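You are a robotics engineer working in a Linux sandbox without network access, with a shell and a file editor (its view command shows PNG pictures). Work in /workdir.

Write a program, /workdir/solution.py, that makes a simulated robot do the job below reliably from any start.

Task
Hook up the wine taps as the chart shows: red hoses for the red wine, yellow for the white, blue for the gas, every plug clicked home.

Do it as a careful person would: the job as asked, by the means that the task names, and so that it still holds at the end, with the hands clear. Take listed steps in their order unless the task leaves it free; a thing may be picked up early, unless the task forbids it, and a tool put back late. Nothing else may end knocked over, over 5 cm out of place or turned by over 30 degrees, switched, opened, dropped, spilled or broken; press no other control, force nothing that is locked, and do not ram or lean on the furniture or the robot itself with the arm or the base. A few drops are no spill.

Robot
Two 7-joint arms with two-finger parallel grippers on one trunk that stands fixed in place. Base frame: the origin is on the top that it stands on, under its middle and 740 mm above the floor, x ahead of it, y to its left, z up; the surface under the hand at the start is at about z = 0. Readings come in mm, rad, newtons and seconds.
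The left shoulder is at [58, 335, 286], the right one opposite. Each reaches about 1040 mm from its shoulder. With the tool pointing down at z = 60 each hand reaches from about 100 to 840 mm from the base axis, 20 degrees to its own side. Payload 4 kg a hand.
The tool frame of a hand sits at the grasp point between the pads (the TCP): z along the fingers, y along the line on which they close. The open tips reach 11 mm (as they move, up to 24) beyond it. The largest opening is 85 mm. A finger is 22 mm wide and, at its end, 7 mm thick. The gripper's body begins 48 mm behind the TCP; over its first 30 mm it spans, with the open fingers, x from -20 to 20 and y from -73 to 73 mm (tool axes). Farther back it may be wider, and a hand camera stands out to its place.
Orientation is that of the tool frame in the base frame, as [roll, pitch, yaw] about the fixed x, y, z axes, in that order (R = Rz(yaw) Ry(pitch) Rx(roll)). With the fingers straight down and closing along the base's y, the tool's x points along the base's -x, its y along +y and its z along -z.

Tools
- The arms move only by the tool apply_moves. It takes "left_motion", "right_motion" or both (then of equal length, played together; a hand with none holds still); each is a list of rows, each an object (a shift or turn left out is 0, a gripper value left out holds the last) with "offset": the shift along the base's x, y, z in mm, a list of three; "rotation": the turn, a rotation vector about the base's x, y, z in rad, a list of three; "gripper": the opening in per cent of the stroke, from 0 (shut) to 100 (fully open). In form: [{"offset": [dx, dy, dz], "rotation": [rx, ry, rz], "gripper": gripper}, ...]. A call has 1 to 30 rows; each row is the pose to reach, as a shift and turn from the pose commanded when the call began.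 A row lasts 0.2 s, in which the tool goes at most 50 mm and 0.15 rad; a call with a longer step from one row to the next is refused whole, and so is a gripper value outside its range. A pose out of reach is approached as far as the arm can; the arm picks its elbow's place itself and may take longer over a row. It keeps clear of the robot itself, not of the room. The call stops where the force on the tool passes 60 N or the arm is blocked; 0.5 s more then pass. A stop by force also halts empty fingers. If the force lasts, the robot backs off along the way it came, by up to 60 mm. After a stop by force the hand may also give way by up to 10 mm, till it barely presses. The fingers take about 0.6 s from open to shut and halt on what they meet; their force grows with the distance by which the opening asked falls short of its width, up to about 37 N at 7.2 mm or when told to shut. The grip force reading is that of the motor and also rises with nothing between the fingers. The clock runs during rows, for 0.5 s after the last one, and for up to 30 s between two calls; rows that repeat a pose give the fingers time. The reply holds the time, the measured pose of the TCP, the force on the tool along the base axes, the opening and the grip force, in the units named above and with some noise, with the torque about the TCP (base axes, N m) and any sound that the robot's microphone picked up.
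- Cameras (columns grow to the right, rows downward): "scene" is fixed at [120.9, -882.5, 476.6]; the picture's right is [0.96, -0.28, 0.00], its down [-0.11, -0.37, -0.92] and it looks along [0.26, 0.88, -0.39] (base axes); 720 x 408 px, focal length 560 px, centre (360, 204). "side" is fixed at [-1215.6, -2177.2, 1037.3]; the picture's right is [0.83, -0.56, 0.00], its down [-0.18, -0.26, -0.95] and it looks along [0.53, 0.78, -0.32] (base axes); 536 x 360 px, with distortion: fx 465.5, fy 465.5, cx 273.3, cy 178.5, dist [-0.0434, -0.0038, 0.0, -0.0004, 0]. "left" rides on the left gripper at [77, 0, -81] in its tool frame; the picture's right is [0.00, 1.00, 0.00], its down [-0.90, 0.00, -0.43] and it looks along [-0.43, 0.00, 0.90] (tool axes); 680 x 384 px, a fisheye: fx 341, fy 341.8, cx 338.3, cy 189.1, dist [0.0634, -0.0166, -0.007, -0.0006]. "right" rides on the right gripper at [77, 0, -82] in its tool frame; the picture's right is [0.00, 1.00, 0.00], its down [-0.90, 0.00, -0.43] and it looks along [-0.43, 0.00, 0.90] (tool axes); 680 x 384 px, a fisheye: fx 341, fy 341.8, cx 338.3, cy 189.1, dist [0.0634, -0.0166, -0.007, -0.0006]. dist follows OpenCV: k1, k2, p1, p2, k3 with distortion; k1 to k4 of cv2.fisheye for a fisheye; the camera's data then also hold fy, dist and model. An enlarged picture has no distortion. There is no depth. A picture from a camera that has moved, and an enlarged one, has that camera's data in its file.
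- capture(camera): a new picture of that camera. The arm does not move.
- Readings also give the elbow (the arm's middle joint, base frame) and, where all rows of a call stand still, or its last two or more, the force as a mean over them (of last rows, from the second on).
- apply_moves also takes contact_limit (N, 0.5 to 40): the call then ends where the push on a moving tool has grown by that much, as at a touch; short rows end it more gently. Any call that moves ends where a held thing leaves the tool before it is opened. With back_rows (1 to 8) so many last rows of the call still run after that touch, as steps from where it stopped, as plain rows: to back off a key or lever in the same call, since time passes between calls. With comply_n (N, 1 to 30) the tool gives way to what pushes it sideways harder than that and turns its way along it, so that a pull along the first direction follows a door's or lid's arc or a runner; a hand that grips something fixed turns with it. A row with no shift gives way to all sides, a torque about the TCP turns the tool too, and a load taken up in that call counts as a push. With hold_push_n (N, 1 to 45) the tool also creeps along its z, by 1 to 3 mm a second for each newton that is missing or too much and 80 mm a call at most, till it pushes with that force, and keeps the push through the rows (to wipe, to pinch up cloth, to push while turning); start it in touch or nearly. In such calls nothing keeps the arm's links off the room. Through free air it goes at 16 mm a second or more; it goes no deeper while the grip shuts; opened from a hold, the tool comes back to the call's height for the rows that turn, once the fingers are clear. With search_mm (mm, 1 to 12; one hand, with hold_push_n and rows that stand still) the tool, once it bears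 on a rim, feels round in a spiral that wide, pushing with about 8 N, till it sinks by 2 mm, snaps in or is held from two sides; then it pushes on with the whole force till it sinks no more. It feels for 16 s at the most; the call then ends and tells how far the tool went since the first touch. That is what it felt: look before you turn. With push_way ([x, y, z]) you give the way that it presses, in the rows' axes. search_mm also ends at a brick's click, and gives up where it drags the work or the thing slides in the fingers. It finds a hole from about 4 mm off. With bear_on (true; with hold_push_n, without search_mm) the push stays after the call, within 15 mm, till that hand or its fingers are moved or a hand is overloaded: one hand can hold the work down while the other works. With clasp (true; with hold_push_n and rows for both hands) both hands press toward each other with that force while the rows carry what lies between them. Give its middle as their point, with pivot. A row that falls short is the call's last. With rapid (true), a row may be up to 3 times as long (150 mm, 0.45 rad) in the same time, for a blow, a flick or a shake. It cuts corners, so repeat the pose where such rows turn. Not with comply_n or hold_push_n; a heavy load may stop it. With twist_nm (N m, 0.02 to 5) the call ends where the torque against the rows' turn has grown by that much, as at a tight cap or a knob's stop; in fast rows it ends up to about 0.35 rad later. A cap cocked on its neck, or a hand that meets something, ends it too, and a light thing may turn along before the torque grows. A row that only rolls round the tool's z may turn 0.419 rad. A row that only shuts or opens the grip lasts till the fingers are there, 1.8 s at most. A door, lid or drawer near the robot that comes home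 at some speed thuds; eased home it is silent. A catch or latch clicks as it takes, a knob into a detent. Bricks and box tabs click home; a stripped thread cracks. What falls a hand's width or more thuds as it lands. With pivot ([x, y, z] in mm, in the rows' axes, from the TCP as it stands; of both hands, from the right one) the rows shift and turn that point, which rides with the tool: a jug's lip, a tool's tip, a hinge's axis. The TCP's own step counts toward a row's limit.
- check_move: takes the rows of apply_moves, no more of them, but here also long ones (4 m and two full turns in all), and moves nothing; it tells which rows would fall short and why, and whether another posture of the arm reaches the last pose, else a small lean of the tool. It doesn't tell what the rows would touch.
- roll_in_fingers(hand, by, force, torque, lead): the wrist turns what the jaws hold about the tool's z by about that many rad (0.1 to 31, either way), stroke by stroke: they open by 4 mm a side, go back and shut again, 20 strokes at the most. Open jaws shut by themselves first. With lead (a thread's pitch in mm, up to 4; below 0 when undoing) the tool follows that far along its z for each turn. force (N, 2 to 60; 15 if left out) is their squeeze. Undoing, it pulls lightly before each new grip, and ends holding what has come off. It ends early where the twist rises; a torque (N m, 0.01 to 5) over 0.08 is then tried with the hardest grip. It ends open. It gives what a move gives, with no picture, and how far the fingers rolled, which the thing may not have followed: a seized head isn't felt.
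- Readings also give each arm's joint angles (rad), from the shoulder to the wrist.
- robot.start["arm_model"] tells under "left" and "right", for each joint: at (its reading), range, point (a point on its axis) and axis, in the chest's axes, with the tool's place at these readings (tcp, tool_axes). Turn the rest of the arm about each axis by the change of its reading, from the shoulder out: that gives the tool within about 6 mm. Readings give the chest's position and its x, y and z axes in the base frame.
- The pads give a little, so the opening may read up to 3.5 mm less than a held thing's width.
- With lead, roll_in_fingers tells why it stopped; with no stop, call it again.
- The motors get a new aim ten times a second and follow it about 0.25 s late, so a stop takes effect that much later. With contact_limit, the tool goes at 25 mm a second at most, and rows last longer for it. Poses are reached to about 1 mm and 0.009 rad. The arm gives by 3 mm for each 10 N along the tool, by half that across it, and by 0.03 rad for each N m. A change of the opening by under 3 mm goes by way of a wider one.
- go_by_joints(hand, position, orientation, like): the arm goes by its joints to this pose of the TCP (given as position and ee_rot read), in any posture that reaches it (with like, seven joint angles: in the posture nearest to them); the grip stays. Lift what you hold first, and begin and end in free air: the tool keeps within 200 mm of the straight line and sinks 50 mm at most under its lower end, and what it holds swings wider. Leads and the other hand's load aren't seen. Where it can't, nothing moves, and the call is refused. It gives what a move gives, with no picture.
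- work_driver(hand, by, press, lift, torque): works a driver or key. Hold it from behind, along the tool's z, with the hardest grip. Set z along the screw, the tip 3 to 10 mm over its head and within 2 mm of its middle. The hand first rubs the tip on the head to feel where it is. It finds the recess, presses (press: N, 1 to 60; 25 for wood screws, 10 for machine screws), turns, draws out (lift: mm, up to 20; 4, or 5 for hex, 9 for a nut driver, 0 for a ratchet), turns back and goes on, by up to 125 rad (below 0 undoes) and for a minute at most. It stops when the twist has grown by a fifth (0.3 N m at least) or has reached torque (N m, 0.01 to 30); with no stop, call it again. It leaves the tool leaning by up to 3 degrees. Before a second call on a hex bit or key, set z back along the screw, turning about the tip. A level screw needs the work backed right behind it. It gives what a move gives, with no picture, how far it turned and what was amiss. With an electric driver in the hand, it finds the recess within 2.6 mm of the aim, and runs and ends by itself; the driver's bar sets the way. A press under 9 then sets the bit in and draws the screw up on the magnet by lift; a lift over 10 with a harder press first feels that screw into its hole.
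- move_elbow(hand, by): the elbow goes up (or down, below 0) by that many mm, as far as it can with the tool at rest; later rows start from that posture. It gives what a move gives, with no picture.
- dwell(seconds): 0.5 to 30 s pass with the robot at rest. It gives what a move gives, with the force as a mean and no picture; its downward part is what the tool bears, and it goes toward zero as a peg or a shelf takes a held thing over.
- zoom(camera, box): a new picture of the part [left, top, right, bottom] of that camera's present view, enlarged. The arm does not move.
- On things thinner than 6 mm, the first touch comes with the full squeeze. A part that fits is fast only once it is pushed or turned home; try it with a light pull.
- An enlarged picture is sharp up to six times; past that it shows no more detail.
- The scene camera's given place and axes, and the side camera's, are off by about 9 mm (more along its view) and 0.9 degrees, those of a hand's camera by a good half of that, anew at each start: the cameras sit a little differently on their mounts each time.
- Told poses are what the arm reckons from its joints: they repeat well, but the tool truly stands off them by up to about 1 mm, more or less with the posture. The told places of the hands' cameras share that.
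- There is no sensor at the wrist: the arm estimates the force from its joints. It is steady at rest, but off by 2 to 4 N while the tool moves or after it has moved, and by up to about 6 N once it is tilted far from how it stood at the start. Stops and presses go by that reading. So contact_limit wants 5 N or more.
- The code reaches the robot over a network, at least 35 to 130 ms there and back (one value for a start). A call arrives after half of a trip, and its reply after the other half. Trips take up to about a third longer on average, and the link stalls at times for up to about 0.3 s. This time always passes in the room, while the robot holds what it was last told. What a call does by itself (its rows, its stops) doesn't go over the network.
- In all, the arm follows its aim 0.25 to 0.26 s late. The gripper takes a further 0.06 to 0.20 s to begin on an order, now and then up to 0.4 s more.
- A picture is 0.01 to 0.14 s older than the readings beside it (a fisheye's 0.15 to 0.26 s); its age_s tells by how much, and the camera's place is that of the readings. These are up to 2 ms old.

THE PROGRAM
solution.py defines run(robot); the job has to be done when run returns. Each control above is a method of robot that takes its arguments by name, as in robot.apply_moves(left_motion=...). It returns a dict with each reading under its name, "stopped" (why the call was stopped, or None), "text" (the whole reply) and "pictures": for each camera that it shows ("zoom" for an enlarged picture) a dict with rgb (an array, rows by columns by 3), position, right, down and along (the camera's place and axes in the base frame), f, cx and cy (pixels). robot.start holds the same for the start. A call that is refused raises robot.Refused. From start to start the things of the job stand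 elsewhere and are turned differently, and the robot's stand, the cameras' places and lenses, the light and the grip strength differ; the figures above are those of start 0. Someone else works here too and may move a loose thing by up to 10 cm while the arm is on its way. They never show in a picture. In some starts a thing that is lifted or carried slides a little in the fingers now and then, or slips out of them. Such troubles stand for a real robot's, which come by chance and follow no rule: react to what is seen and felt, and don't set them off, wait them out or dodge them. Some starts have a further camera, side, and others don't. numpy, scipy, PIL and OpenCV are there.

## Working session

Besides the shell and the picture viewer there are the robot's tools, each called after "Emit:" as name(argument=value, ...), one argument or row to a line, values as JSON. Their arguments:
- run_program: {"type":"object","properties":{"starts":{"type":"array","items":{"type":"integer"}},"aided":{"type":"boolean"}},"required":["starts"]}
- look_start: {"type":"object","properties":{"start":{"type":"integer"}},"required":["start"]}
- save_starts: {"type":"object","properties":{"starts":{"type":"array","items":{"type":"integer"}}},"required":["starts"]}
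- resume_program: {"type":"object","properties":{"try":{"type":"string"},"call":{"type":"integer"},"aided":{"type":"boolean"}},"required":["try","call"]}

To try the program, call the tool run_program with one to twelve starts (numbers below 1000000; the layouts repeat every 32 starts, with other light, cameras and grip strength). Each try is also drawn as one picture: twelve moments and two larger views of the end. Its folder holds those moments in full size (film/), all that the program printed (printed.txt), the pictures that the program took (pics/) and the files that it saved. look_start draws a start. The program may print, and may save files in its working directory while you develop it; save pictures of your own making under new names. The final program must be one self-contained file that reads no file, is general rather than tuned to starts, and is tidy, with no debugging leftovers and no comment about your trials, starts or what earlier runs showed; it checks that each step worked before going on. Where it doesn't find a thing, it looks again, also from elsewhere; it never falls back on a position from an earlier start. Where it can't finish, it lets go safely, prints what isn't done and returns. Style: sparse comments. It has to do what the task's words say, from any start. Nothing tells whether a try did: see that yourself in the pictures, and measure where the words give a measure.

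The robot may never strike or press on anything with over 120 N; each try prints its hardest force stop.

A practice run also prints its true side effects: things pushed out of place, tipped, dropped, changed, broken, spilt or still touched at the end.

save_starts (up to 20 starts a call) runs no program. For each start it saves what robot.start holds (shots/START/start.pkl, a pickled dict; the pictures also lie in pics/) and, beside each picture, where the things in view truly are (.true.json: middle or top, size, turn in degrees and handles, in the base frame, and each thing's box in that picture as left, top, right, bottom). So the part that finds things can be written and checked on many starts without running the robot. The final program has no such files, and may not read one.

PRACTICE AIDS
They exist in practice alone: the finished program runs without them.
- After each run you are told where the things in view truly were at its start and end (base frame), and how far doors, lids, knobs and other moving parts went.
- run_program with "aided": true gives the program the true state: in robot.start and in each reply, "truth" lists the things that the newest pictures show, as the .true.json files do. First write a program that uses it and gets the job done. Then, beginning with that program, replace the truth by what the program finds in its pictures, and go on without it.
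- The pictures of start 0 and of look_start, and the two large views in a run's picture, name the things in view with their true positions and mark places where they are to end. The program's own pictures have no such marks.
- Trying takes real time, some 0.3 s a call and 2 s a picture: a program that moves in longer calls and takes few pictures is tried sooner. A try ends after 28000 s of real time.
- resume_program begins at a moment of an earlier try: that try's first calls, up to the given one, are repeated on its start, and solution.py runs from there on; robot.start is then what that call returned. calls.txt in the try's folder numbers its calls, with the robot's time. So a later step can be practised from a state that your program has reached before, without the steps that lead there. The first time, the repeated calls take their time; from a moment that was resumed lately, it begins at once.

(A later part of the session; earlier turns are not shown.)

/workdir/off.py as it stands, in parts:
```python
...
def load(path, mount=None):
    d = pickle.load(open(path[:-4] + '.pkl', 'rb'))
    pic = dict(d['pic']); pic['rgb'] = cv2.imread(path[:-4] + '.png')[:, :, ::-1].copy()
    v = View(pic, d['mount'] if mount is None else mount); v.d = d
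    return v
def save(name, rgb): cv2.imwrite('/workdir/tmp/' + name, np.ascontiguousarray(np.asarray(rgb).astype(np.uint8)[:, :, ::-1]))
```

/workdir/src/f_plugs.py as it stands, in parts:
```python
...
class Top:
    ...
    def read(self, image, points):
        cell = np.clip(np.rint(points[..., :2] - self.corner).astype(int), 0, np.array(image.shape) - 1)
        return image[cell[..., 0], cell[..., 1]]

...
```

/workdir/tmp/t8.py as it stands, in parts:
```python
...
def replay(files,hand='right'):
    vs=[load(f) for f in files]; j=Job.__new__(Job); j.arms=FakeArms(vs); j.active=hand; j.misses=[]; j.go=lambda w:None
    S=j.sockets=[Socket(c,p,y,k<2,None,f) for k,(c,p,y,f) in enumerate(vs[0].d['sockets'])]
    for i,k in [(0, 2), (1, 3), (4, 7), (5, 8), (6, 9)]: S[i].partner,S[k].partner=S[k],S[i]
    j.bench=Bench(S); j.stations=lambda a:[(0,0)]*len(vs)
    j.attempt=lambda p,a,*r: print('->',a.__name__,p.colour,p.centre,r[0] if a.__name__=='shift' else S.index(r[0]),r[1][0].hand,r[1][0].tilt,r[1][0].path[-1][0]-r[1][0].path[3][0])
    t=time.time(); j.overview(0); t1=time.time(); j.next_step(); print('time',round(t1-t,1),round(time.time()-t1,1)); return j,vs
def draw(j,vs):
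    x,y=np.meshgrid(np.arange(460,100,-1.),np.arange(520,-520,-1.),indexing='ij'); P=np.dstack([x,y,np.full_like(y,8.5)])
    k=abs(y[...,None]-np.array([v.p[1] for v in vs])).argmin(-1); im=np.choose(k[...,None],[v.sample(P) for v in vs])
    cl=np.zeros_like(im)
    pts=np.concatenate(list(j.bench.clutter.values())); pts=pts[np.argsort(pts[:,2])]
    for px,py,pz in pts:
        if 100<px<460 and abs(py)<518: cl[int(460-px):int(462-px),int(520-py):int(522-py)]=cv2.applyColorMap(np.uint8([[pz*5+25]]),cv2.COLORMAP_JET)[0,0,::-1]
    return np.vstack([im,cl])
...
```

```bash
cd /workdir; grep -v "inspect\b" runs/011_start4/log.txt | cut -c1-170 | grep -v choice | head -300
```

```text
  [29] calibrated right [9.2 3.7 7.6 0.1 0.1 0.1] 0.11 r[413.5 335.5] y[405.5 215.9] r[413.3 105.6] y[413.3  55.7] r[413.3   5.6] y[413.3 -44.3] b[413.1 -94.4] r[ 413.4 -
  [42] red [332. -46.]-6 [257. 250.]-11 [240. 152.]-9 [352.  73.]4 0-3:8,370*
  [42] yellow [ 347. -192.]5 [346.  51.]32 [337. -93.]4 [293. 117.]24 0-2:7,375* 1-3:6,375*
  [42] blue [ 292. -266.]14 [ 333. -431.]12 0-1:3,405*
  [42] CONNECT red [332.4 -46.5   8.4] 7
  [65] calibrated left [ 2.5 -1.4  1.3 -0.6  0.1  0. ] 0.13 r[414.  335.7] y[406.5 216.4] r[414.2 105.5] y[414.   55.5] r[414.    5.3] y[413.9 -44.6] b[413.8 -94.8] r[ 41
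  [67] way left 15 0 0 0.44
  [74] fit [332.4 -46.5   8.4] -6 -> [331.9 -46.8   8.4] -5.5 0.0 0.97
  [76] down 0.1
  [77] width 16.6
  [87] t=115.7 apply_moves the left tool went since the first touch: [7.7, -0.5, 0.3] | heard: snap | stopped in row 5 (left hand): it sank and bears again, or is held fr
  [87] pushed [ 1.4 -0.7  0.1] True
  [100] red [ 400. -207.]0 [258. 250.]-11 [332.  43.]53 [241. 152.]-11 0-2:4,395*
  [100] yellow [354.  46.]60 [278.  99.]58 [338. -92.]7 [ 346. -193.]1 0-1:5,380* 0-3:15,470 0-2:28,165 1-2:9,285 2-3:9,375*
  [100] blue [ 291. -266.]14 [ 333. -430.]12 0-1:5,410*
  [100] SHIFT red [331.9  43.3   8.4] [309.5  12.3] [-36.  24.   2.]
  [101] way left 0 0 0 0.15
  [109] down 0.0
  [110] width 5.1
  [114] t=159.8 apply_moves heard: thud
  [124] red [ 400. -207.]0 [258. 250.]-10 [375. -20.]15 [241. 151.]-12 0-2:4,395*
  [124] yellow [359.  36.]60 [276.  93.]58 [337. -93.]8 [ 347. -192.]4 0-2:31,150 0-1:6,375* 0-3:18,470 1-2:9,285 2-3:8,375*
  [124] blue [ 292. -266.]14 [ 333. -431.]11 0-1:5,410*
  [124] CONNECT red [374.6 -19.9   8.4] 4
  [125] way left 15 0 0 0.12
  [132] fit [374.6 -19.9   8.4] 15 -> [373.  -20.3   8.4] 13.6 0.0 0.96
  [135] down -0.1
  [136] width 16.6
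  [148] t=204.1 apply_moves the left tool went since the first touch: [5.6, -0.1, 0.5] | stopped in row 5 (left hand): it sank and bears again, or is held from two sides;
  [148] pushed [-2.2 -0.5  0.5] False
  [153] t=217.9 apply_moves the left tool went since the first touch: [6.1, 0.4, 1.1] | stopped in row 5 (left hand): it sank and bears again, or is held from two sides; 
  [153] pushed [-3.1 -0.7  1.6] False
  [158] t=225.6 apply_moves the left tool went since the first touch: [12.9, -0.5, 1.7] | heard: snap | stopped in row 5 (left hand): it sank and bears again, or is held 
  [158] pushed [ 2.2 -0.8 -0.8] True
  [171] red [258. 251.]-10 [240. 151.]-12 
  [171] yellow [355.  32.]58 [337. -93.]7 [274.  90.]58 [ 346. -191.]7 0-2:6,370* 0-3:15,460 1-2:9,295 1-3:8,375* 2-3:15,345
  [171] blue [ 291. -266.]13 [ 333. -430.]12 0-1:5,410*
  [171] CONNECT red [257.8 250.5   8.4] 0
  [173] way right 35 0 0 0.55
  [174] t=251.9 check_move right hand would fall short: row 2, 3, 4, 5, 6, 7, 8 (row 2: the arm would meet the other arm; short by 66.0 mm and 0.0 rad; anoth
  [175] way right 30 0 0 0.6
  [176] t=252.9 check_move right hand would fall short: row 2, 3, 4, 5, 6 (row 2: the arm would meet the other arm; short by 42.0 mm and 0.0 rad; another pos
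  [177] way right 25 15 0 0.68
  [178] t=254.0 check_move right hand would fall short: row 2, 3, 4, 5 (row 2: the arm would meet the other arm; short by 11.0 mm and 0.0 rad; another postur
  [179] way right 30 15 0 0.7
  [180] t=255.1 check_move right hand would fall short: row 2, 3, 4, 5, 6 (row 2: the arm would meet the other arm; short by 42.0 mm and 0.0 rad; another pos
  [180] SETBACK no arm reaches
  [189] red [241. 151.]-10 [258. 250.]-10 0-1:4,370*
  [189] yellow [337. -93.]5 [355.  33.]56 [273.  88.]56 [ 349. -191.]6 0-2:8,295 0-3:8,375* 0-1:30,155 1-2:7,380* 1-3:16,465
  [189] blue [ 292. -266.]14 [ 334. -430.]12 0-1:3,410*
  [189] CONNECT red [240.8 151.4   8.4] 2
  [190] way right 15 0 0 0.05
  [197] fit [240.8 151.4   8.4] -10 -> [240.  151.9   8.4] -10.3 0.0 0.96
  [200] down -0.4
  [201] width 16.6
  [210] t=303.1 apply_moves the right tool went since the first touch: [7.6, 0.5, 0.9] | heard: snap | stopped in row 5 (right hand): it sank and bears again, or is held 
  [210] pushed [ 0.6 -0.6  0.5] True
  [223] red [400. 106.]0 [289. 269.]50 0-1:4,385*
  [223] yellow [355.  32.]57 [337. -93.]5 [273.  89.]56 [ 347. -192.]7 0-2:5,375* 0-3:15,460 1-2:9,290 1-3:8,375*
  [223] blue [ 292. -266.]14 [ 333. -431.]12 0-1:3,405*
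  [223] CONNECT red [288.6 268.7   8.4] 0
  [224] way right 35 0 0 0.72
  [231] fit [288.6 268.7   8.4] 50 -> [287.9 268.6   8.4] 47.7 0.0 0.96
  [233] down -0.4
  [234] width 16.6
  [240] ring [-0.5  0.3  0. ] -0.2 0.68
  [245] t=356.5 apply_moves the right tool went since the first touch: [7.0, 0.5, 0.7] | heard: snap | stopped in row 5 (right hand): it sank and bears again, or is held 
  [245] pushed [ 1.4 -0.8  0.1] True
  [258] yellow [354.  32.]56 [336. -93.]5 [274.  89.]58 [ 347. -192.]6 0-1:31,150 0-2:5,370* 0-3:14,460 1-2:9,290 1-3:8,375*
  [258] blue [ 291. -266.]14 [ 333. -430.]12 0-1:4,405*
  [258] CONNECT yellow [273.6  89.5   8.4] 1
  [260] way left 25 30 0 1.25
  [267] fit [273.6  89.5   8.4] 58 -> [273.   88.1   8.4] 56.8 0.0 0.97
  [269] down -0.6
  [270] width 16.6
  [276] ring [ 2.7 -0.6  0. ] -2.0 1.0
  [284] t=420.2 apply_moves the left tool went since the first touch: [16.3, -3.2, 0.6] | heard: snap | stopped in row 5 (left hand): it sank and bears again, or is held 
  [284] pushed [ 7.8 -3.1 -0. ] True
  [297] yellow [401. 213.]-2 [338. -27.]-53 [337. -92.]8 [336.  -4.]-47 0-3:2,400* 0-1:4,400
  [297] blue [ 291. -265.]14 [ 333. -430.]12 0-1:5,410*
  [297] SHIFT yellow [336.1  -4.5   8.4] [278.3  55.8] [12. 48.  2.]
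  [299] way right 0 0 0 0.25
  [306] down 0.2
  [307] width 5.1
  [321] yellow [401. 213.]-2 [368.  53.]-30 [336. -93.]5 [ 346. -192.]6 0-1:4,400* 2-3:9,375*
  [321] blue [ 291. -266.]14 [ 333. -430.]12 0-1:4,410*
  [321] SHIFT yellow [368.2  53.3   8.4] [326.2  77.7] [-36.5 -13.6   2. ]
  [322] way right 10 0 0 0.25
  [328] down 0.0
  [329] width 5.8
  [343] yellow [401. 213.]-2 [323.  33.]-46 [336. -93.]6 [ 347. -193.]5 0-1:4,395* 2-3:9,375*
  [343] blue [ 292. -266.]14 [ 333. -431.]12 0-1:4,410*
  [343] CONNECT yellow [323.2  33.5   8.4] 3
  [344] way right 15 0 0 0.05
  [351] fit [323.2  33.5   8.4] -46 -> [322.9  33.1   8.4] -45.0 0.0 0.97
  [353] down -0.4
  [354] width 16.6
  [363] t=542.8 apply_moves the right tool went since the first touch: [7.0, 0.1, 0.8] | heard: snap | stopped in row 5 (right hand): it sank and bears again, or is held 
  [363] pushed [ 0.8 -0.5  0.5] True
  [376] yellow [336. -93.]6 [ 347. -191.]6 0-1:9,375*
  [376] blue [ 292. -266.]14 [ 334. -431.]12 0-1:4,405*
  [376] CONNECT blue [ 291.5 -265.7    8.4] 6
  [378] way left 15 0 0 0.3
  [385] fit [ 291.5 -265.7    8.4] 14 -> [ 290.7 -266.     8.4] 14.5 0.0 0.98
  [387] down -0.1
  [388] width 16.6
  [397] t=598.4 apply_moves the left tool went since the first touch: [7.5, -0.3, 0.7] | heard: snap | stopped in row 5 (left hand): it sank and bears again, or is held f
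  [397] pushed [ 1.4 -0.9  0.2] True
  [410] yellow [337. -93.]6 [ 347. -192.]5 0-1:11,375*
  [410] blue [400. -94.]0 [ 322. -364.]-42 0-1:3,420*
  [410] SHIFT blue [ 322.5 -363.8    8.4] [ 292.2 -335.1] [24. 36.  2.]
  [411] way left 0 0 0 0.16
  [420] down 0.1
  [421] width 5.1
  [435] yellow [ 346. -192.]6 [337. -93.]7 0-1:12,370*
  [435] blue [400. -94.]0 [ 356. -313.]-20 0-1:3,420*
  [435] SHIFT blue [ 356.2 -312.6    8.4] [ 322.9 -298.4] [-12. -36.   2.]
  [436] way left 0 0 0 0.18
  [445] down 0.1
  [446] width 5.1
  [460] yellow [336. -93.]5 [ 346. -192.]6 0-1:10,375*
  [460] blue [400. -94.]0 [ 342. -350.]-34 0-1:3,420*
  [460] SHIFT blue [ 342.  -350.5    8.4] [ 308.3 -326.3] [12. 24.  2.]
  [461] way left 0 0 0 0.1
  [467] down 0.0
  [468] width 5.1
  [482] yellow [338. -93.]5 [ 346. -192.]6 0-1:12,375*
  [482] blue [400. -94.]0 [ 363. -313.]-19 0-1:3,420*
  [482] SHIFT blue [ 362.8 -313.     8.4] [ 310.7 -293.6] [-24. -36.   2.]
  [483] way left 0 0 0 0.0
  [491] down 0.0
  [492] width 5.8
  [506] yellow [337. -93.]6 [ 346. -192.]6 0-1:10,375*
  [506] blue [400. -94.]0 [ 331. -359.]-39 0-1:3,420*
  [506] SHIFT blue [ 331.2 -359.5    8.4] [ 276.3 -314.4] [-36. -12.   2.]
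  [507] way left 0 0 0 0.1
  [513] down -0.3
  [514] width 5.8
  [528] yellow [337. -93.]5 [ 346. -192.]6 0-1:11,375*
  [528] blue [400. -94.]0 [ 292. -372.]-50 0-1:3,420*
  [528] SHIFT blue [ 292.  -372.5    8.4] [ 267.1 -339.8] [24. 36.  2.]
  [529] way left 0 0 -20 0.42
  [538] down -0.2
  [539] width 5.1
  [553] yellow [ 346. -192.]6 [337. -92.]8 0-1:14,375*
  [553] blue [400. -94.]0 [ 328. -324.]-30 0-1:3,420*
  [553] SHIFT blue [ 327.6 -324.1    8.4] [ 296.2 -304.5] [12. 24.  2.]
  [554] way left 0 0 0 0.04
  [560] down -0.1
  [561] width 5.1
  [575] yellow [ 346. -192.]7 [336. -93.]8 0-1:13,375*
  [575] blue [400. -94.]0 [ 349. -289.]-15 0-1:4,420*
  [575] SHIFT blue [ 348.6 -289.5    8.4] [ 312.6 -277.7] [-12. -36.   2.]
  [576] way left 0 0 0 0.0
  [582] down 0.4
  [583] width 5.1
  [597] yellow [ 346. -192.]6 [337. -93.]7 0-1:13,375*
  [597] blue [400. -94.]0 [ 336. -332.]-30 0-1:3,420*
  [597] SHIFT blue [ 336.  -332.5    8.4] [ 246.9 -273.6] [-36.  12.   2.]
  [598] way left 0 0 0 0.01
  [607] down 0.4
  [608] width 5.8
  [622] yellow [337. -92.]8 [ 347. -192.]5 0-1:15,375*
  [622] blue [400. -94.]0 [ 308. -309.]-30 0-1:3,420*
  [622] SHIFT blue [ 307.5 -309.4    8.4] [ 275.6 -288.5] [12. 24.  2.]
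  [623] way left 0 0 0 0.0
  [631] down -0.1
  [632] width 5.1
  [646] yellow [337. -92.]7 [ 346. -191.]7 0-1:14,375*
  [646] blue [400. -94.]0 [ 327. -281.]-18 0-1:4,420*
  [646] SHIFT blue [ 327.2 -280.7    8.4] [ 295.8 -268.6] [-12. -36.   2.]
  [647] way left 0 0 0 0.0
  [655] down -0.1
  [656] width 5.1
  [670] yellow [ 347. -192.]5 [336. -93.]8 0-1:13,375*
  [670] blue [400. -94.]0 [ 318. -322.]-30 0-1:3,420*
  [670] SHIFT blue [ 318.2 -321.7    8.4] [ 235.9 -268.8] [-36.  12.   2.]
  [671] way left 0 0 0 0.03
  [680] down -0.1
  [681] width 5.8
  [695] yellow [336. -93.]6 [ 346. -191.]7 0-1:14,375*
  [695] blue [400. -94.]0 [ 284. -308.]-34 0-1:4,425*
  [695] SHIFT blue [ 284.2 -307.9    8.4] [ 256.3 -285.9] [12. 24.  2.]
  [696] way left 0 0 0 0.0
  [705] down 0.3
  [706] width 5.1
  [720] yellow [337. -93.]7 [ 346. -192.]6 0-1:14,375*
  [720] blue [400. -94.]0 [ 304. -278.]-22 0-1:4,425*
  [720] CONNECT blue [ 303.6 -278.5    8.4] 9
  [721] way left 15 -15 0 0.42
  [728] fit [ 303.6 -278.5    8.4] -22 -> [ 302.5 -278.3    8.4] -21.0 0.0 0.97
  [730] down 0.1
  [731] width 16.6
  [740] t=1102.5 apply_moves the left tool went since the first touch: [7.1, 0.0, 0.8] | heard: snap | stopped in row 5 (left hand): it sank and bears again, or is held f
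  [740] pushed [-0.1 -0.6  0.5] True
  [753] yellow [337. -94.]4 [ 346. -192.]6 0-1:11,375*
  [753] SHIFT yellow [336.6 -94.    8.4] [ 232.4 -100.5] [-36.  12.   2.]
  [754] way left 0 0 0 0.0
  [760] down 0.1
  [761] width 5.8
  [775] yellow [305. -85.]0 [ 327. -184.]1 0-1:11,375*
  [775] CONNECT yellow [305.4 -85.4   8.4] 5
  [776] way left 15 0 0 0.05
  [783] fit [305.4 -85.4   8.4] 0 -> [304.5 -85.3   8.4] 1.5 0.0 0.97
  [785] down -0.3
  [786] width 16.6
  [795] t=1183.7 apply_moves the left tool went since the first touch: [7.4, -0.1, 0.3] | heard: snap | stopped in row 5 (left hand): it sank and bears again, or is held 
  [795] pushed [ 1.6 -0.8 -0. ] True
  [808] yellow [400. -44.]0 [ 348. -194.]-24 0-1:9,385*
  [808] SHIFT yellow [ 348.5 -193.6    8.4] [ 215.9 -122.2] [-36. 108.   2.]
  [809] way left 0 0 0 0.15
  [815] down 0.2
  [816] width 5.8
  [830] yellow [400. -44.]0 [ 325. -139.]-31 0-1:10,380*
  [830] SHIFT yellow [ 325.4 -139.2    8.4] [227.1 -83. ] [-24.  48.   2.]
  [831] way left 0 0 0 0.04
  [837] down -0.1
  [838] width 5.8
  [852] yellow [400. -44.]0 [ 354. -109.]-12 0-1:10,385*
  [852] SHIFT yellow [ 353.7 -109.2    8.4] [229.4 -85.4] [-48.  36.   2.]
  [853] way left 0 0 0 0.03
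  [862] down -0.3
  [863] width 5.8
  [877] yellow [400. -44.]0 [ 328. -131.]-25 0-1:10,380*
  [877] SHIFT yellow [ 327.5 -130.9    8.4] [214.6 -81.8] [-36.  36.   2.]
  [878] way left 0 0 0 0.04
  [884] down 0.1
  [885] width 5.8
  [899] yellow [400. -44.]0 [ 337. -120.]-18 0-1:10,380*
  [899] SHIFT yellow [ 337.3 -120.4    8.4] [208.8 -85.5] [-48.  24.   2.]
  [900] way left 0 0 0 0.02
  [906] down -0.1
  [907] width 5.8
  [921] yellow [400. -44.]0 [347. -59.]17 0-1:11,385*
  [921] SHIFT yellow [346.8 -58.6   8.4] [319.6 -67. ] [-36. -12.   2.]
  [922] way left 0 0 0 0.0
  [929] down -0.4
  [930] width 9.0
  [944] yellow [400. -44.]0 [345. -57.]18 0-1:10,385*
  [944] SHIFT yellow [345.  -57.3   8.4] [ 219.5 -101.8] [-48. -24.   2.]
  [945] way left 0 0 0 0.0
  [951] down 0.0
  [952] width 5.1
  [966] yellow [400. -44.]0 [ 238. -114.]-64 0-1:10,370*
  [966] SHIFT yellow [ 238.5 -114.5    8.4] [219.4 -75.4] [-48. -12.   2.]
  [967] way left 0 0 -20 0.68
  [973] down -0.1
  [974] width 5.8
  [978] t=1459.8 apply_moves heard: thud
  [988] yellow [400. -44.]0 [320. -95.]-6 0-1:10,380*
  [988] SHIFT yellow [319.7 -94.9   8.4] [202.5 -79.7] [-36. 108.   2.]
  [989] way left -10 0 0 0.3
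  [997] down -0.2
  [998] width 5.1
  [1002] t=1499.0 apply_moves heard: pop, thud, thud
  [1012] yellow [400. -44.]0 [262.  45.]6 
  [1012] CONNECT yellow [261.9  44.8   8.4] 8
  [1013] way left 20 0 0 0.27
  [1020] fit [261.9  44.8   8.4] 6 -> [261.6  44.7   8.4] 6.0 0.0 0.96
  [1024] down -0.2
  [1025] width 16.6
  [1037] t=1562.6 apply_moves the left tool went since the first touch: [6.6, -0.8, 1.2] | stopped in row 5 (left hand): it sank and bears again, or is held from two side
  [1037] pushed [-2.1 -1.5  1.2] False
  [1043] t=1571.3 apply_moves the left tool went since the first touch: [8.3, -1.0, 0.9] | stopped in row 5 (left hand): it sank and bears again, or is held from two side
  [1043] pushed [-2.6 -1.3  1.5] False
  [1050] t=1580.6 apply_moves the left tool went since the first touch: [12.6, 0.0, 1.5] | heard: snap | stopped in row 5 (left hand): it sank and bears again, or is held
  [1050] pushed [ 2.  -0.9 -0.4] True
  [1070] proud 0
  [1079] yellow [ 400. -271.]0 [ 430. -329.]-41 0-1:10,390*
  [1079] SETBACK no plug that could go in next was found
  [1088] yellow [ 400. -271.]0 
  [1088] SETBACK no plug that could go in next was found
  [1097] yellow [ 400. -271.]0 [ 381. -281.]164 
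  [1097] SETBACK no plug that could go in next was found
  [1106] yellow [ 400. -271.]0 [ 431. -328.]-39 0-1:10,385*
  [1106] SETBACK no plug that could go in next was found
  [1115] yellow [ 400. -271.]0 [ 378. -279.]165 
  [1115] SETBACK no plug that could go in next was found
  [1124] yellow [ 400. -271.]0 
  [1124] SETBACK no plug that could go in next was found
  [1133] yellow [ 400. -271.]0 [ 430. -329.]-40 0-1:10,390*
  [1133] SETBACK no plug that could go in next was found
  [1142] yellow [ 400. -271.]0 
  [1142] SETBACK no plug that could go in next was found
  [1151] yellow [ 400. -271.]0 [ 380. -281.]164 
  [1151] SETBACK no plug that could go in next was found
Not done [5]
END real 1852 cpu 185 calls 1152 clock 1708.8
```

View /workdir/runs/011_start4/film.png

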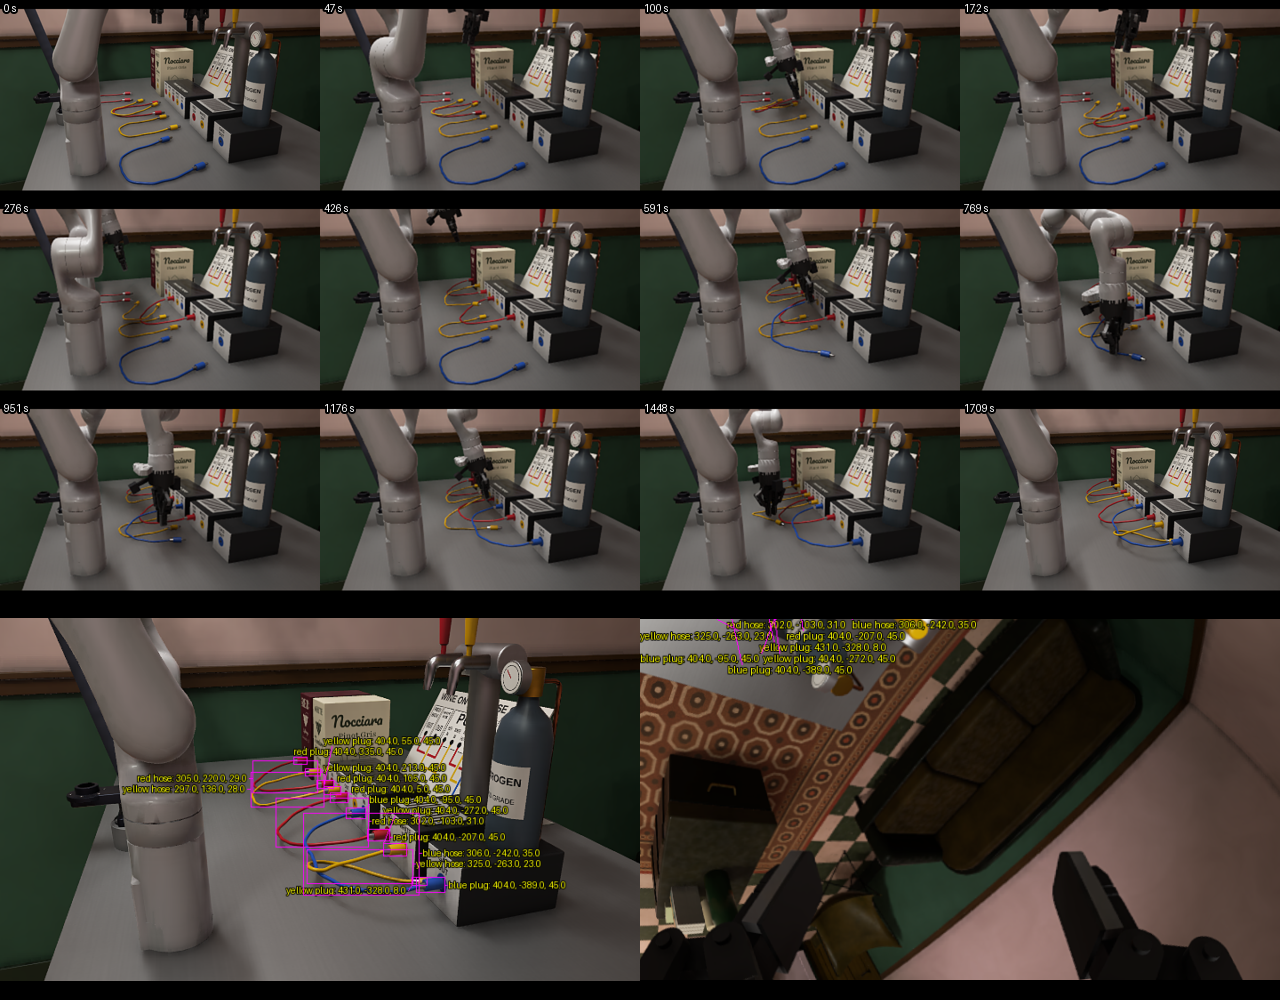

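```bash
cd /workdir && grep -E "choice|SHIFT|CONNECT" runs/011_start4/log.txt | cut -c1-150 | sed -n 1,200p | awk '{printf "%s\n",$0}' | grep -E "\[(100|297|321|343|410|435|460|482|720|753|808|830|852)\]"; cat tmp/t8.py; cat off.py
```

```text
  [100] choice r [332.  43.] 4 -295 492
  [100] choice y [354.  46.] 3 48 612
  [100] choice y [278.  99.] 1 43 0
  [100] choice y [338. -92.] 5 107 0
  [100] choice y [ 346. -193.] 8 49 396
  [100] choice b [ 291. -266.] 6 85 36
  [100] choice b [ 333. -430.] 9 111 568
  [100] SHIFT red [331.9  43.3   8.4] [309.5  12.3] [-36.  24.   2.]
  [297] choice y [336.  -4.] 3 -295 932
  [297] choice b [ 291. -265.] 6 85 32
  [297] choice b [ 333. -430.] 9 111 560
  [297] SHIFT yellow [336.1  -4.5   8.4] [278.3  55.8] [12. 48.  2.]
  [321] choice y [368.  53.] 3 -297 0
  [321] choice b [ 291. -266.] 6 85 0
  [321] choice b [ 333. -430.] 9 111 440
  [321] SHIFT yellow [368.2  53.3   8.4] [326.2  77.7] [-36.5 -13.6   2. ]
  [343] choice y [323.  33.] 3 -295 0
  [343] choice b [ 292. -266.] 6 85 0
  [343] choice b [ 333. -431.] 9 111 488
  [343] CONNECT yellow [323.2  33.5   8.4] 3
  [410] choice y [337. -93.] 5 64 332
  [410] choice y [ 347. -192.] 8 66 380
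  [410] choice b [ 322. -364.] 9 -295 120
  [410] SHIFT blue [ 322.5 -363.8    8.4] [ 292.2 -335.1] [24. 36.  2.]
  [435] choice y [ 346. -192.] 8 66 372
  [435] choice y [337. -93.] 5 64 348
  [435] choice b [ 356. -313.] 9 -295 60
  [435] SHIFT blue [ 356.2 -312.6    8.4] [ 322.9 -298.4] [-12. -36.   2.]
  [460] choice y [336. -93.] 5 64 296
  [460] choice y [ 346. -192.] 8 66 400
  [460] choice b [ 342. -350.] 9 -296 104
  [460] SHIFT blue [ 342.  -350.5    8.4] [ 308.3 -326.3] [12. 24.  2.]
  [482] choice y [338. -93.] 5 64 340
  [482] choice y [ 346. -192.] 8 66 408
  [482] choice b [ 363. -313.] 9 -235 100
  [482] SHIFT blue [ 362.8 -313.     8.4] [ 310.7 -293.6] [-24. -36.   2.]
  [720] choice y [337. -93.] 5 79 348
  [720] choice y [ 346. -192.] 8 81 412
  [720] choice b [ 304. -278.] 9 -232 12
  [720] CONNECT blue [ 303.6 -278.5    8.4] 9
  [753] choice y [337. -94.] 5 64 352
  [753] choice y [ 346. -192.] 8 66 404
  [753] SHIFT yellow [336.6 -94.    8.4] [ 232.4 -100.5] [-36.  12.   2.]
  [808] choice y [ 348. -194.] 8 -295 472
  [808] SHIFT yellow [ 348.5 -193.6    8.4] [ 215.9 -122.2] [-36. 108.   2.]
  [830] choice y [ 325. -139.] 8 -292 184
  [830] SHIFT yellow [ 325.4 -139.2    8.4] [227.1 -83. ] [-24.  48.   2.]
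  [852] choice y [ 354. -109.] 8 -291 288
  [852] SHIFT yellow [ 353.7 -109.2    8.4] [229.4 -85.4] [-48.  36.   2.]
exec(open('/workdir/off.py').read()); import time
def dbg(*a): print(*a)
class FakeArms:
    def __init__(s,vs): s.vs=list(vs); s.aim={'left':pose(300,0,300),'right':pose(300,0,300)}
    def look(s,*a): return s.vs.pop(0)
def replay(files,hand='right'):
    vs=[load(f) for f in files]; j=Job.__new__(Job); j.arms=FakeArms(vs); j.active=hand; j.misses=[]; j.go=lambda w:None
    S=j.sockets=[Socket(c,p,y,k<2,None,f) for k,(c,p,y,f) in enumerate(vs[0].d['sockets'])]
    for i,k in [(0, 2), (1, 3), (4, 7), (5, 8), (6, 9)]: S[i].partner,S[k].partner=S[k],S[i]
    j.bench=Bench(S); j.stations=lambda a:[(0,0)]*len(vs)
    j.attempt=lambda p,a,*r: print('->',a.__name__,p.colour,p.centre,r[0] if a.__name__=='shift' else S.index(r[0]),r[1][0].hand,r[1][0].tilt,r[1][0].path[-1][0]-r[1][0].path[3][0])
    t=time.time(); j.overview(0); t1=time.time(); j.next_step(); print('time',round(t1-t,1),round(time.time()-t1,1)); return j,vs
def draw(j,vs):
    x,y=np.meshgrid(np.arange(460,100,-1.),np.arange(520,-520,-1.),indexing='ij'); P=np.dstack([x,y,np.full_like(y,8.5)])
    k=abs(y[...,None]-np.array([v.p[1] for v in vs])).argmin(-1); im=np.choose(k[...,None],[v.sample(P) for v in vs])
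    cl=np.zeros_like(im)
    pts=np.concatenate(list(j.bench.clutter.values())); pts=pts[np.argsort(pts[:,2])]
    for px,py,pz in pts:
        if 100<px<460 and abs(py)<518: cl[int(460-px):int(462-px),int(520-py):int(522-py)]=cv2.applyColorMap(np.uint8([[pz*5+25]]),cv2.COLORMAP_JET)[0,0,::-1]
    return np.vstack([im,cl])
if len(sys.argv)>1:
    j,vs=replay([f'runs/{sys.argv[1]}/p{int(n):04d}.png' for n in sys.argv[2:]]); save('m.png',draw(j,vs))
import glob, pickle, sys, os
src = ''.join(open(f).read() for f in sorted(glob.glob('/workdir/src/[a-w]_*.py')))
exec(compile(src, 'src', 'exec'), globals())
np.set_printoptions(precision=1, suppress=True, linewidth=200)
def load(path, mount=None):
    d = pickle.load(open(path[:-4] + '.pkl', 'rb'))
    pic = dict(d['pic']); pic['rgb'] = cv2.imread(path[:-4] + '.png')[:, :, ::-1].copy()
    v = View(pic, d['mount'] if mount is None else mount); v.d = d
    return v
def save(name, rgb): cv2.imwrite('/workdir/tmp/' + name, np.ascontiguousarray(np.asarray(rgb).astype(np.uint8)[:, :, ::-1]))
```

```bash
cd /workdir && for s in 5 8; do echo == $s; grep -E "SHIFT|CONNECT|SETBACK|CAUGHT|heard: [^s]|False|proud|REFUSED|stopped \(" runs/011_start$s/log.txt | cut -c1-140; done
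```

```text
== 5
  [42] CONNECT yellow [262.5 213.7   8.4] 1
  [80] CONNECT yellow [360.5  96.    8.4] 3
  [116] CONNECT yellow [352.9 -77.7   8.4] 5
  [173] CONNECT yellow [ 383.2 -177.9    8.4] 8
  [207] CONNECT blue [ 239.7 -225.9    8.4] 9
  [245] SHIFT blue [ 305.2 -104.8    8.4] [ 211.6 -204.7] [ -72. -108.    2.]
  [251] SETBACK no arm reaches
  [260] SHIFT blue [ 305.8 -102.9    8.4] [ 207.1 -222.7] [ -60. -132.    2.]
  [266] SETBACK no arm reaches
  [275] CONNECT red [258.3 -13.    8.4] 4
  [311] SHIFT blue [314.  -79.4   8.4] [ 228. -173.] [-84. -96.   2.]
  [317] SETBACK no arm reaches
  [326] SETBACK no plug that could go in next was found
  [335] CONNECT red [335.5 -32.7   8.4] 7
  [347] SETBACK the fingers did not close on the right thing
  [359] SHIFT blue [311.8 -84.9   8.4] [ 223.2 -214.2] [ -72. -120.    2.]
  [365] SETBACK no arm reaches
  [374] SHIFT blue [310.8 -79.6   8.4] [ 233.3 -181.1] [  60. -120.    2.]
  [396] CONNECT blue [ 369.8 -193.8    8.4] 6
  [430] SHIFT red [390.6 -42.3   8.4] [257.2 -77.2] [-84.  12.   2.]
  [452] SHIFT red [342.1 -48.    8.4] [273.3 -50.9] [-48.  12.   2.]
  [474] SHIFT red [332.5 -56.6   8.4] [249.  -44.5] [-24.  24.   2.]
  [496] SHIFT red [342.5 -20.8   8.4] [297.3 -28.7] [-36.   0.   2.]
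  [519] SHIFT red [337.7 -29.8   8.4] [260.2 -39.1] [-36.   0.   2.]
  [544] SHIFT red [338.1 -41.6   8.4] [244.9 -46.7] [-36.  12.   2.]
  [566] SHIFT red [339.9 -33.9   8.4] [237.3 -46.4] [-36.  -0.   2.]
  [588] SHIFT red [340.2 -36.5   8.4] [261.7 -38.9] [-36.  12.   2.]
  [610] SHIFT red [339.6 -25.2   8.4] [223.2 -44.5] [-48. -12.   2.]
  [632] SHIFT red [333.6   6.7   8.4] [306.2 -27.1] [-48. -24.   2.]
  [657] SHIFT red [335.1 -15.2   8.4] [240.1 -55.1] [-36. -12.   2.]
  [679] SHIFT red [331.9   8.4   8.4] [291.7 -37.7] [-36. -36.   2.]
  [701] SHIFT red [326.4  18.    8.4] [272.6 -38.9] [-24. -48.   2.]
  [724] SHIFT red [327.5   2.7   8.4] [256.3 -65.1] [-36. -36.   2.]
  [746] SHIFT red [324.4  16.4   8.4] [244.3 -96.6] [-24. -48.   2.]
  [770] SHIFT red [298.3  54.3   8.4] [258.2 -13. ] [-48. -12.   2.]
  [793] SHIFT red [294.   58.6   8.4] [249.1 -23.3] [-48. -12.   2.]
  [818] SHIFT red [320.3  24.    8.4] [238.9 -48. ] [-12. -48.   2.]
  [843] SHIFT red [316.7  25.3   8.4] [255.2 -75.8] [-48. -60.   2.]
  [868] CONNECT red [255.4  48.2   8.4] 7
  [904] CONNECT red [302.3 276.4   8.4] 2
  [940] SHIFT red [334.5 296.3   8.4] [307.  268.9] [-36.   0.   2.]
  [952] t=1451.8 apply_moves heard: thud
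  [962] CONNECT red [318.6 258.9   8.4] 0
  [1006] proud 0
== 8
  [42] CONNECT yellow [357.5 126.1   8.4] 3
  [78] SHIFT yellow [357.4 248.1   8.4] [314.4 240.9] [-36. -12.   2.]
  [101] SHIFT yellow [332.3 251.4   8.4] [305.7 241. ] [-12. -12.   2.]
  [126] SHIFT yellow [328.1 250.7   8.4] [283.  232.8] [-12. -12.   2.]
  [150] SHIFT yellow [320.4 260.4   8.4] [294.4 245.4] [  0. -12.   2.]
  [174] CONNECT yellow [326.5 253.8   8.4] 1
  [210] CONNECT yellow [286.8  18.6   8.4] 5
  [244] CONNECT yellow [332.  -86.5   8.4] 8
  [280] CONNECT blue [ 299.3 -181.3    8.4] 6
  [337] CONNECT blue [ 343.4 -255.6    8.4] 9
  [376] SHIFT red [355.4 286.5   8.4] [215.6 268.4] [-48. -48.   2.]
  [399] SHIFT red [307.  250.3   8.4] [219.8 233.3] [-24. -12.   2.]
  [421] SHIFT red [284.  234.5   8.4] [219.9 222.2] [-72.  24.   2.]
  [447] SHIFT red [336.5 462.2   8.4] [185.6 442. ] [-72. -60.   2.]
  [453] SETBACK no arm reaches
  [462] SHIFT red [343.2 362.5   8.4] [280.1 355.9] [-24.  24.   2.]
  [488] SHIFT red [319.1 387.9   8.4] [266.3 379.2] [-36.1   1.3   2. ]
  [514] SHIFT red [312.5 456.7   8.4] [239.9 468. ] [-12.  96.   2.]
  [537] CONNECT red [219.2 273.2   8.4] 4
  [572] SHIFT red [250.4 220.3   8.4] [254.8 157.1] [ 48. -12.   2.]
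  [594] SHIFT red [287.6 189.6   8.4] [304.4 144. ] [-96. -36.   2.]
  [619] SETBACK no plug that could go in next was found
  [628] SETBACK no plug that could go in next was found
  [637] SETBACK no plug that could go in next was found
  [646] SETBACK no plug that could go in next was found
  [655] SETBACK no plug that could go in next was found
  [664] SETBACK no plug that could go in next was found
  [673] SETBACK no plug that could go in next was found
  [682] SETBACK no plug that could go in next was found
  [691] SETBACK no plug that could go in next was found
```

```bash
cd /workdir && cat > tmp/ov.py <<'EOF'
import sys,glob,pickle,os
def overview_files(run,n):
    fs=[f for f in sorted(glob.glob(f'/workdir/runs/{run}/p*.pkl')) if int(f[-8:-4])<=n]
    out=[]
    for f in fs[::-1]:
        if pickle.load(open(f,'rb'))['tag']=='overview': out.append(f[:-4]+'.png')
        if len(out)==3: break
    return out[::-1]
EOF
cat > tmp/t9.py <<'EOF'
import sys
a=sys.argv[1:]; sys.argv=sys.argv[:1]
exec(open('/workdir/tmp/t8.py').read()); exec(open('/workdir/tmp/ov.py').read())
j,vs=replay(overview_files(a[0],int(a[1]))); save('m.png',draw(j,vs))
EOF
timeout 200 python3 tmp/t9.py 011_start4 410
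```

```text
yellow [337. -93.]6 [ 347. -192.]5 0-1:11,375*
blue [400. -94.]0 [ 322. -364.]-42 0-1:3,420*
choice y [337. -93.] 5 64 332
choice y [ 347. -192.] 8 66 380
choice b [ 322. -364.] 9 -295 120
-> shift blue [ 322.5 -363.8    8.4] [ 292.2 -335.1] left 0 [24. 36.  2.]
time 3.6 0.1
```

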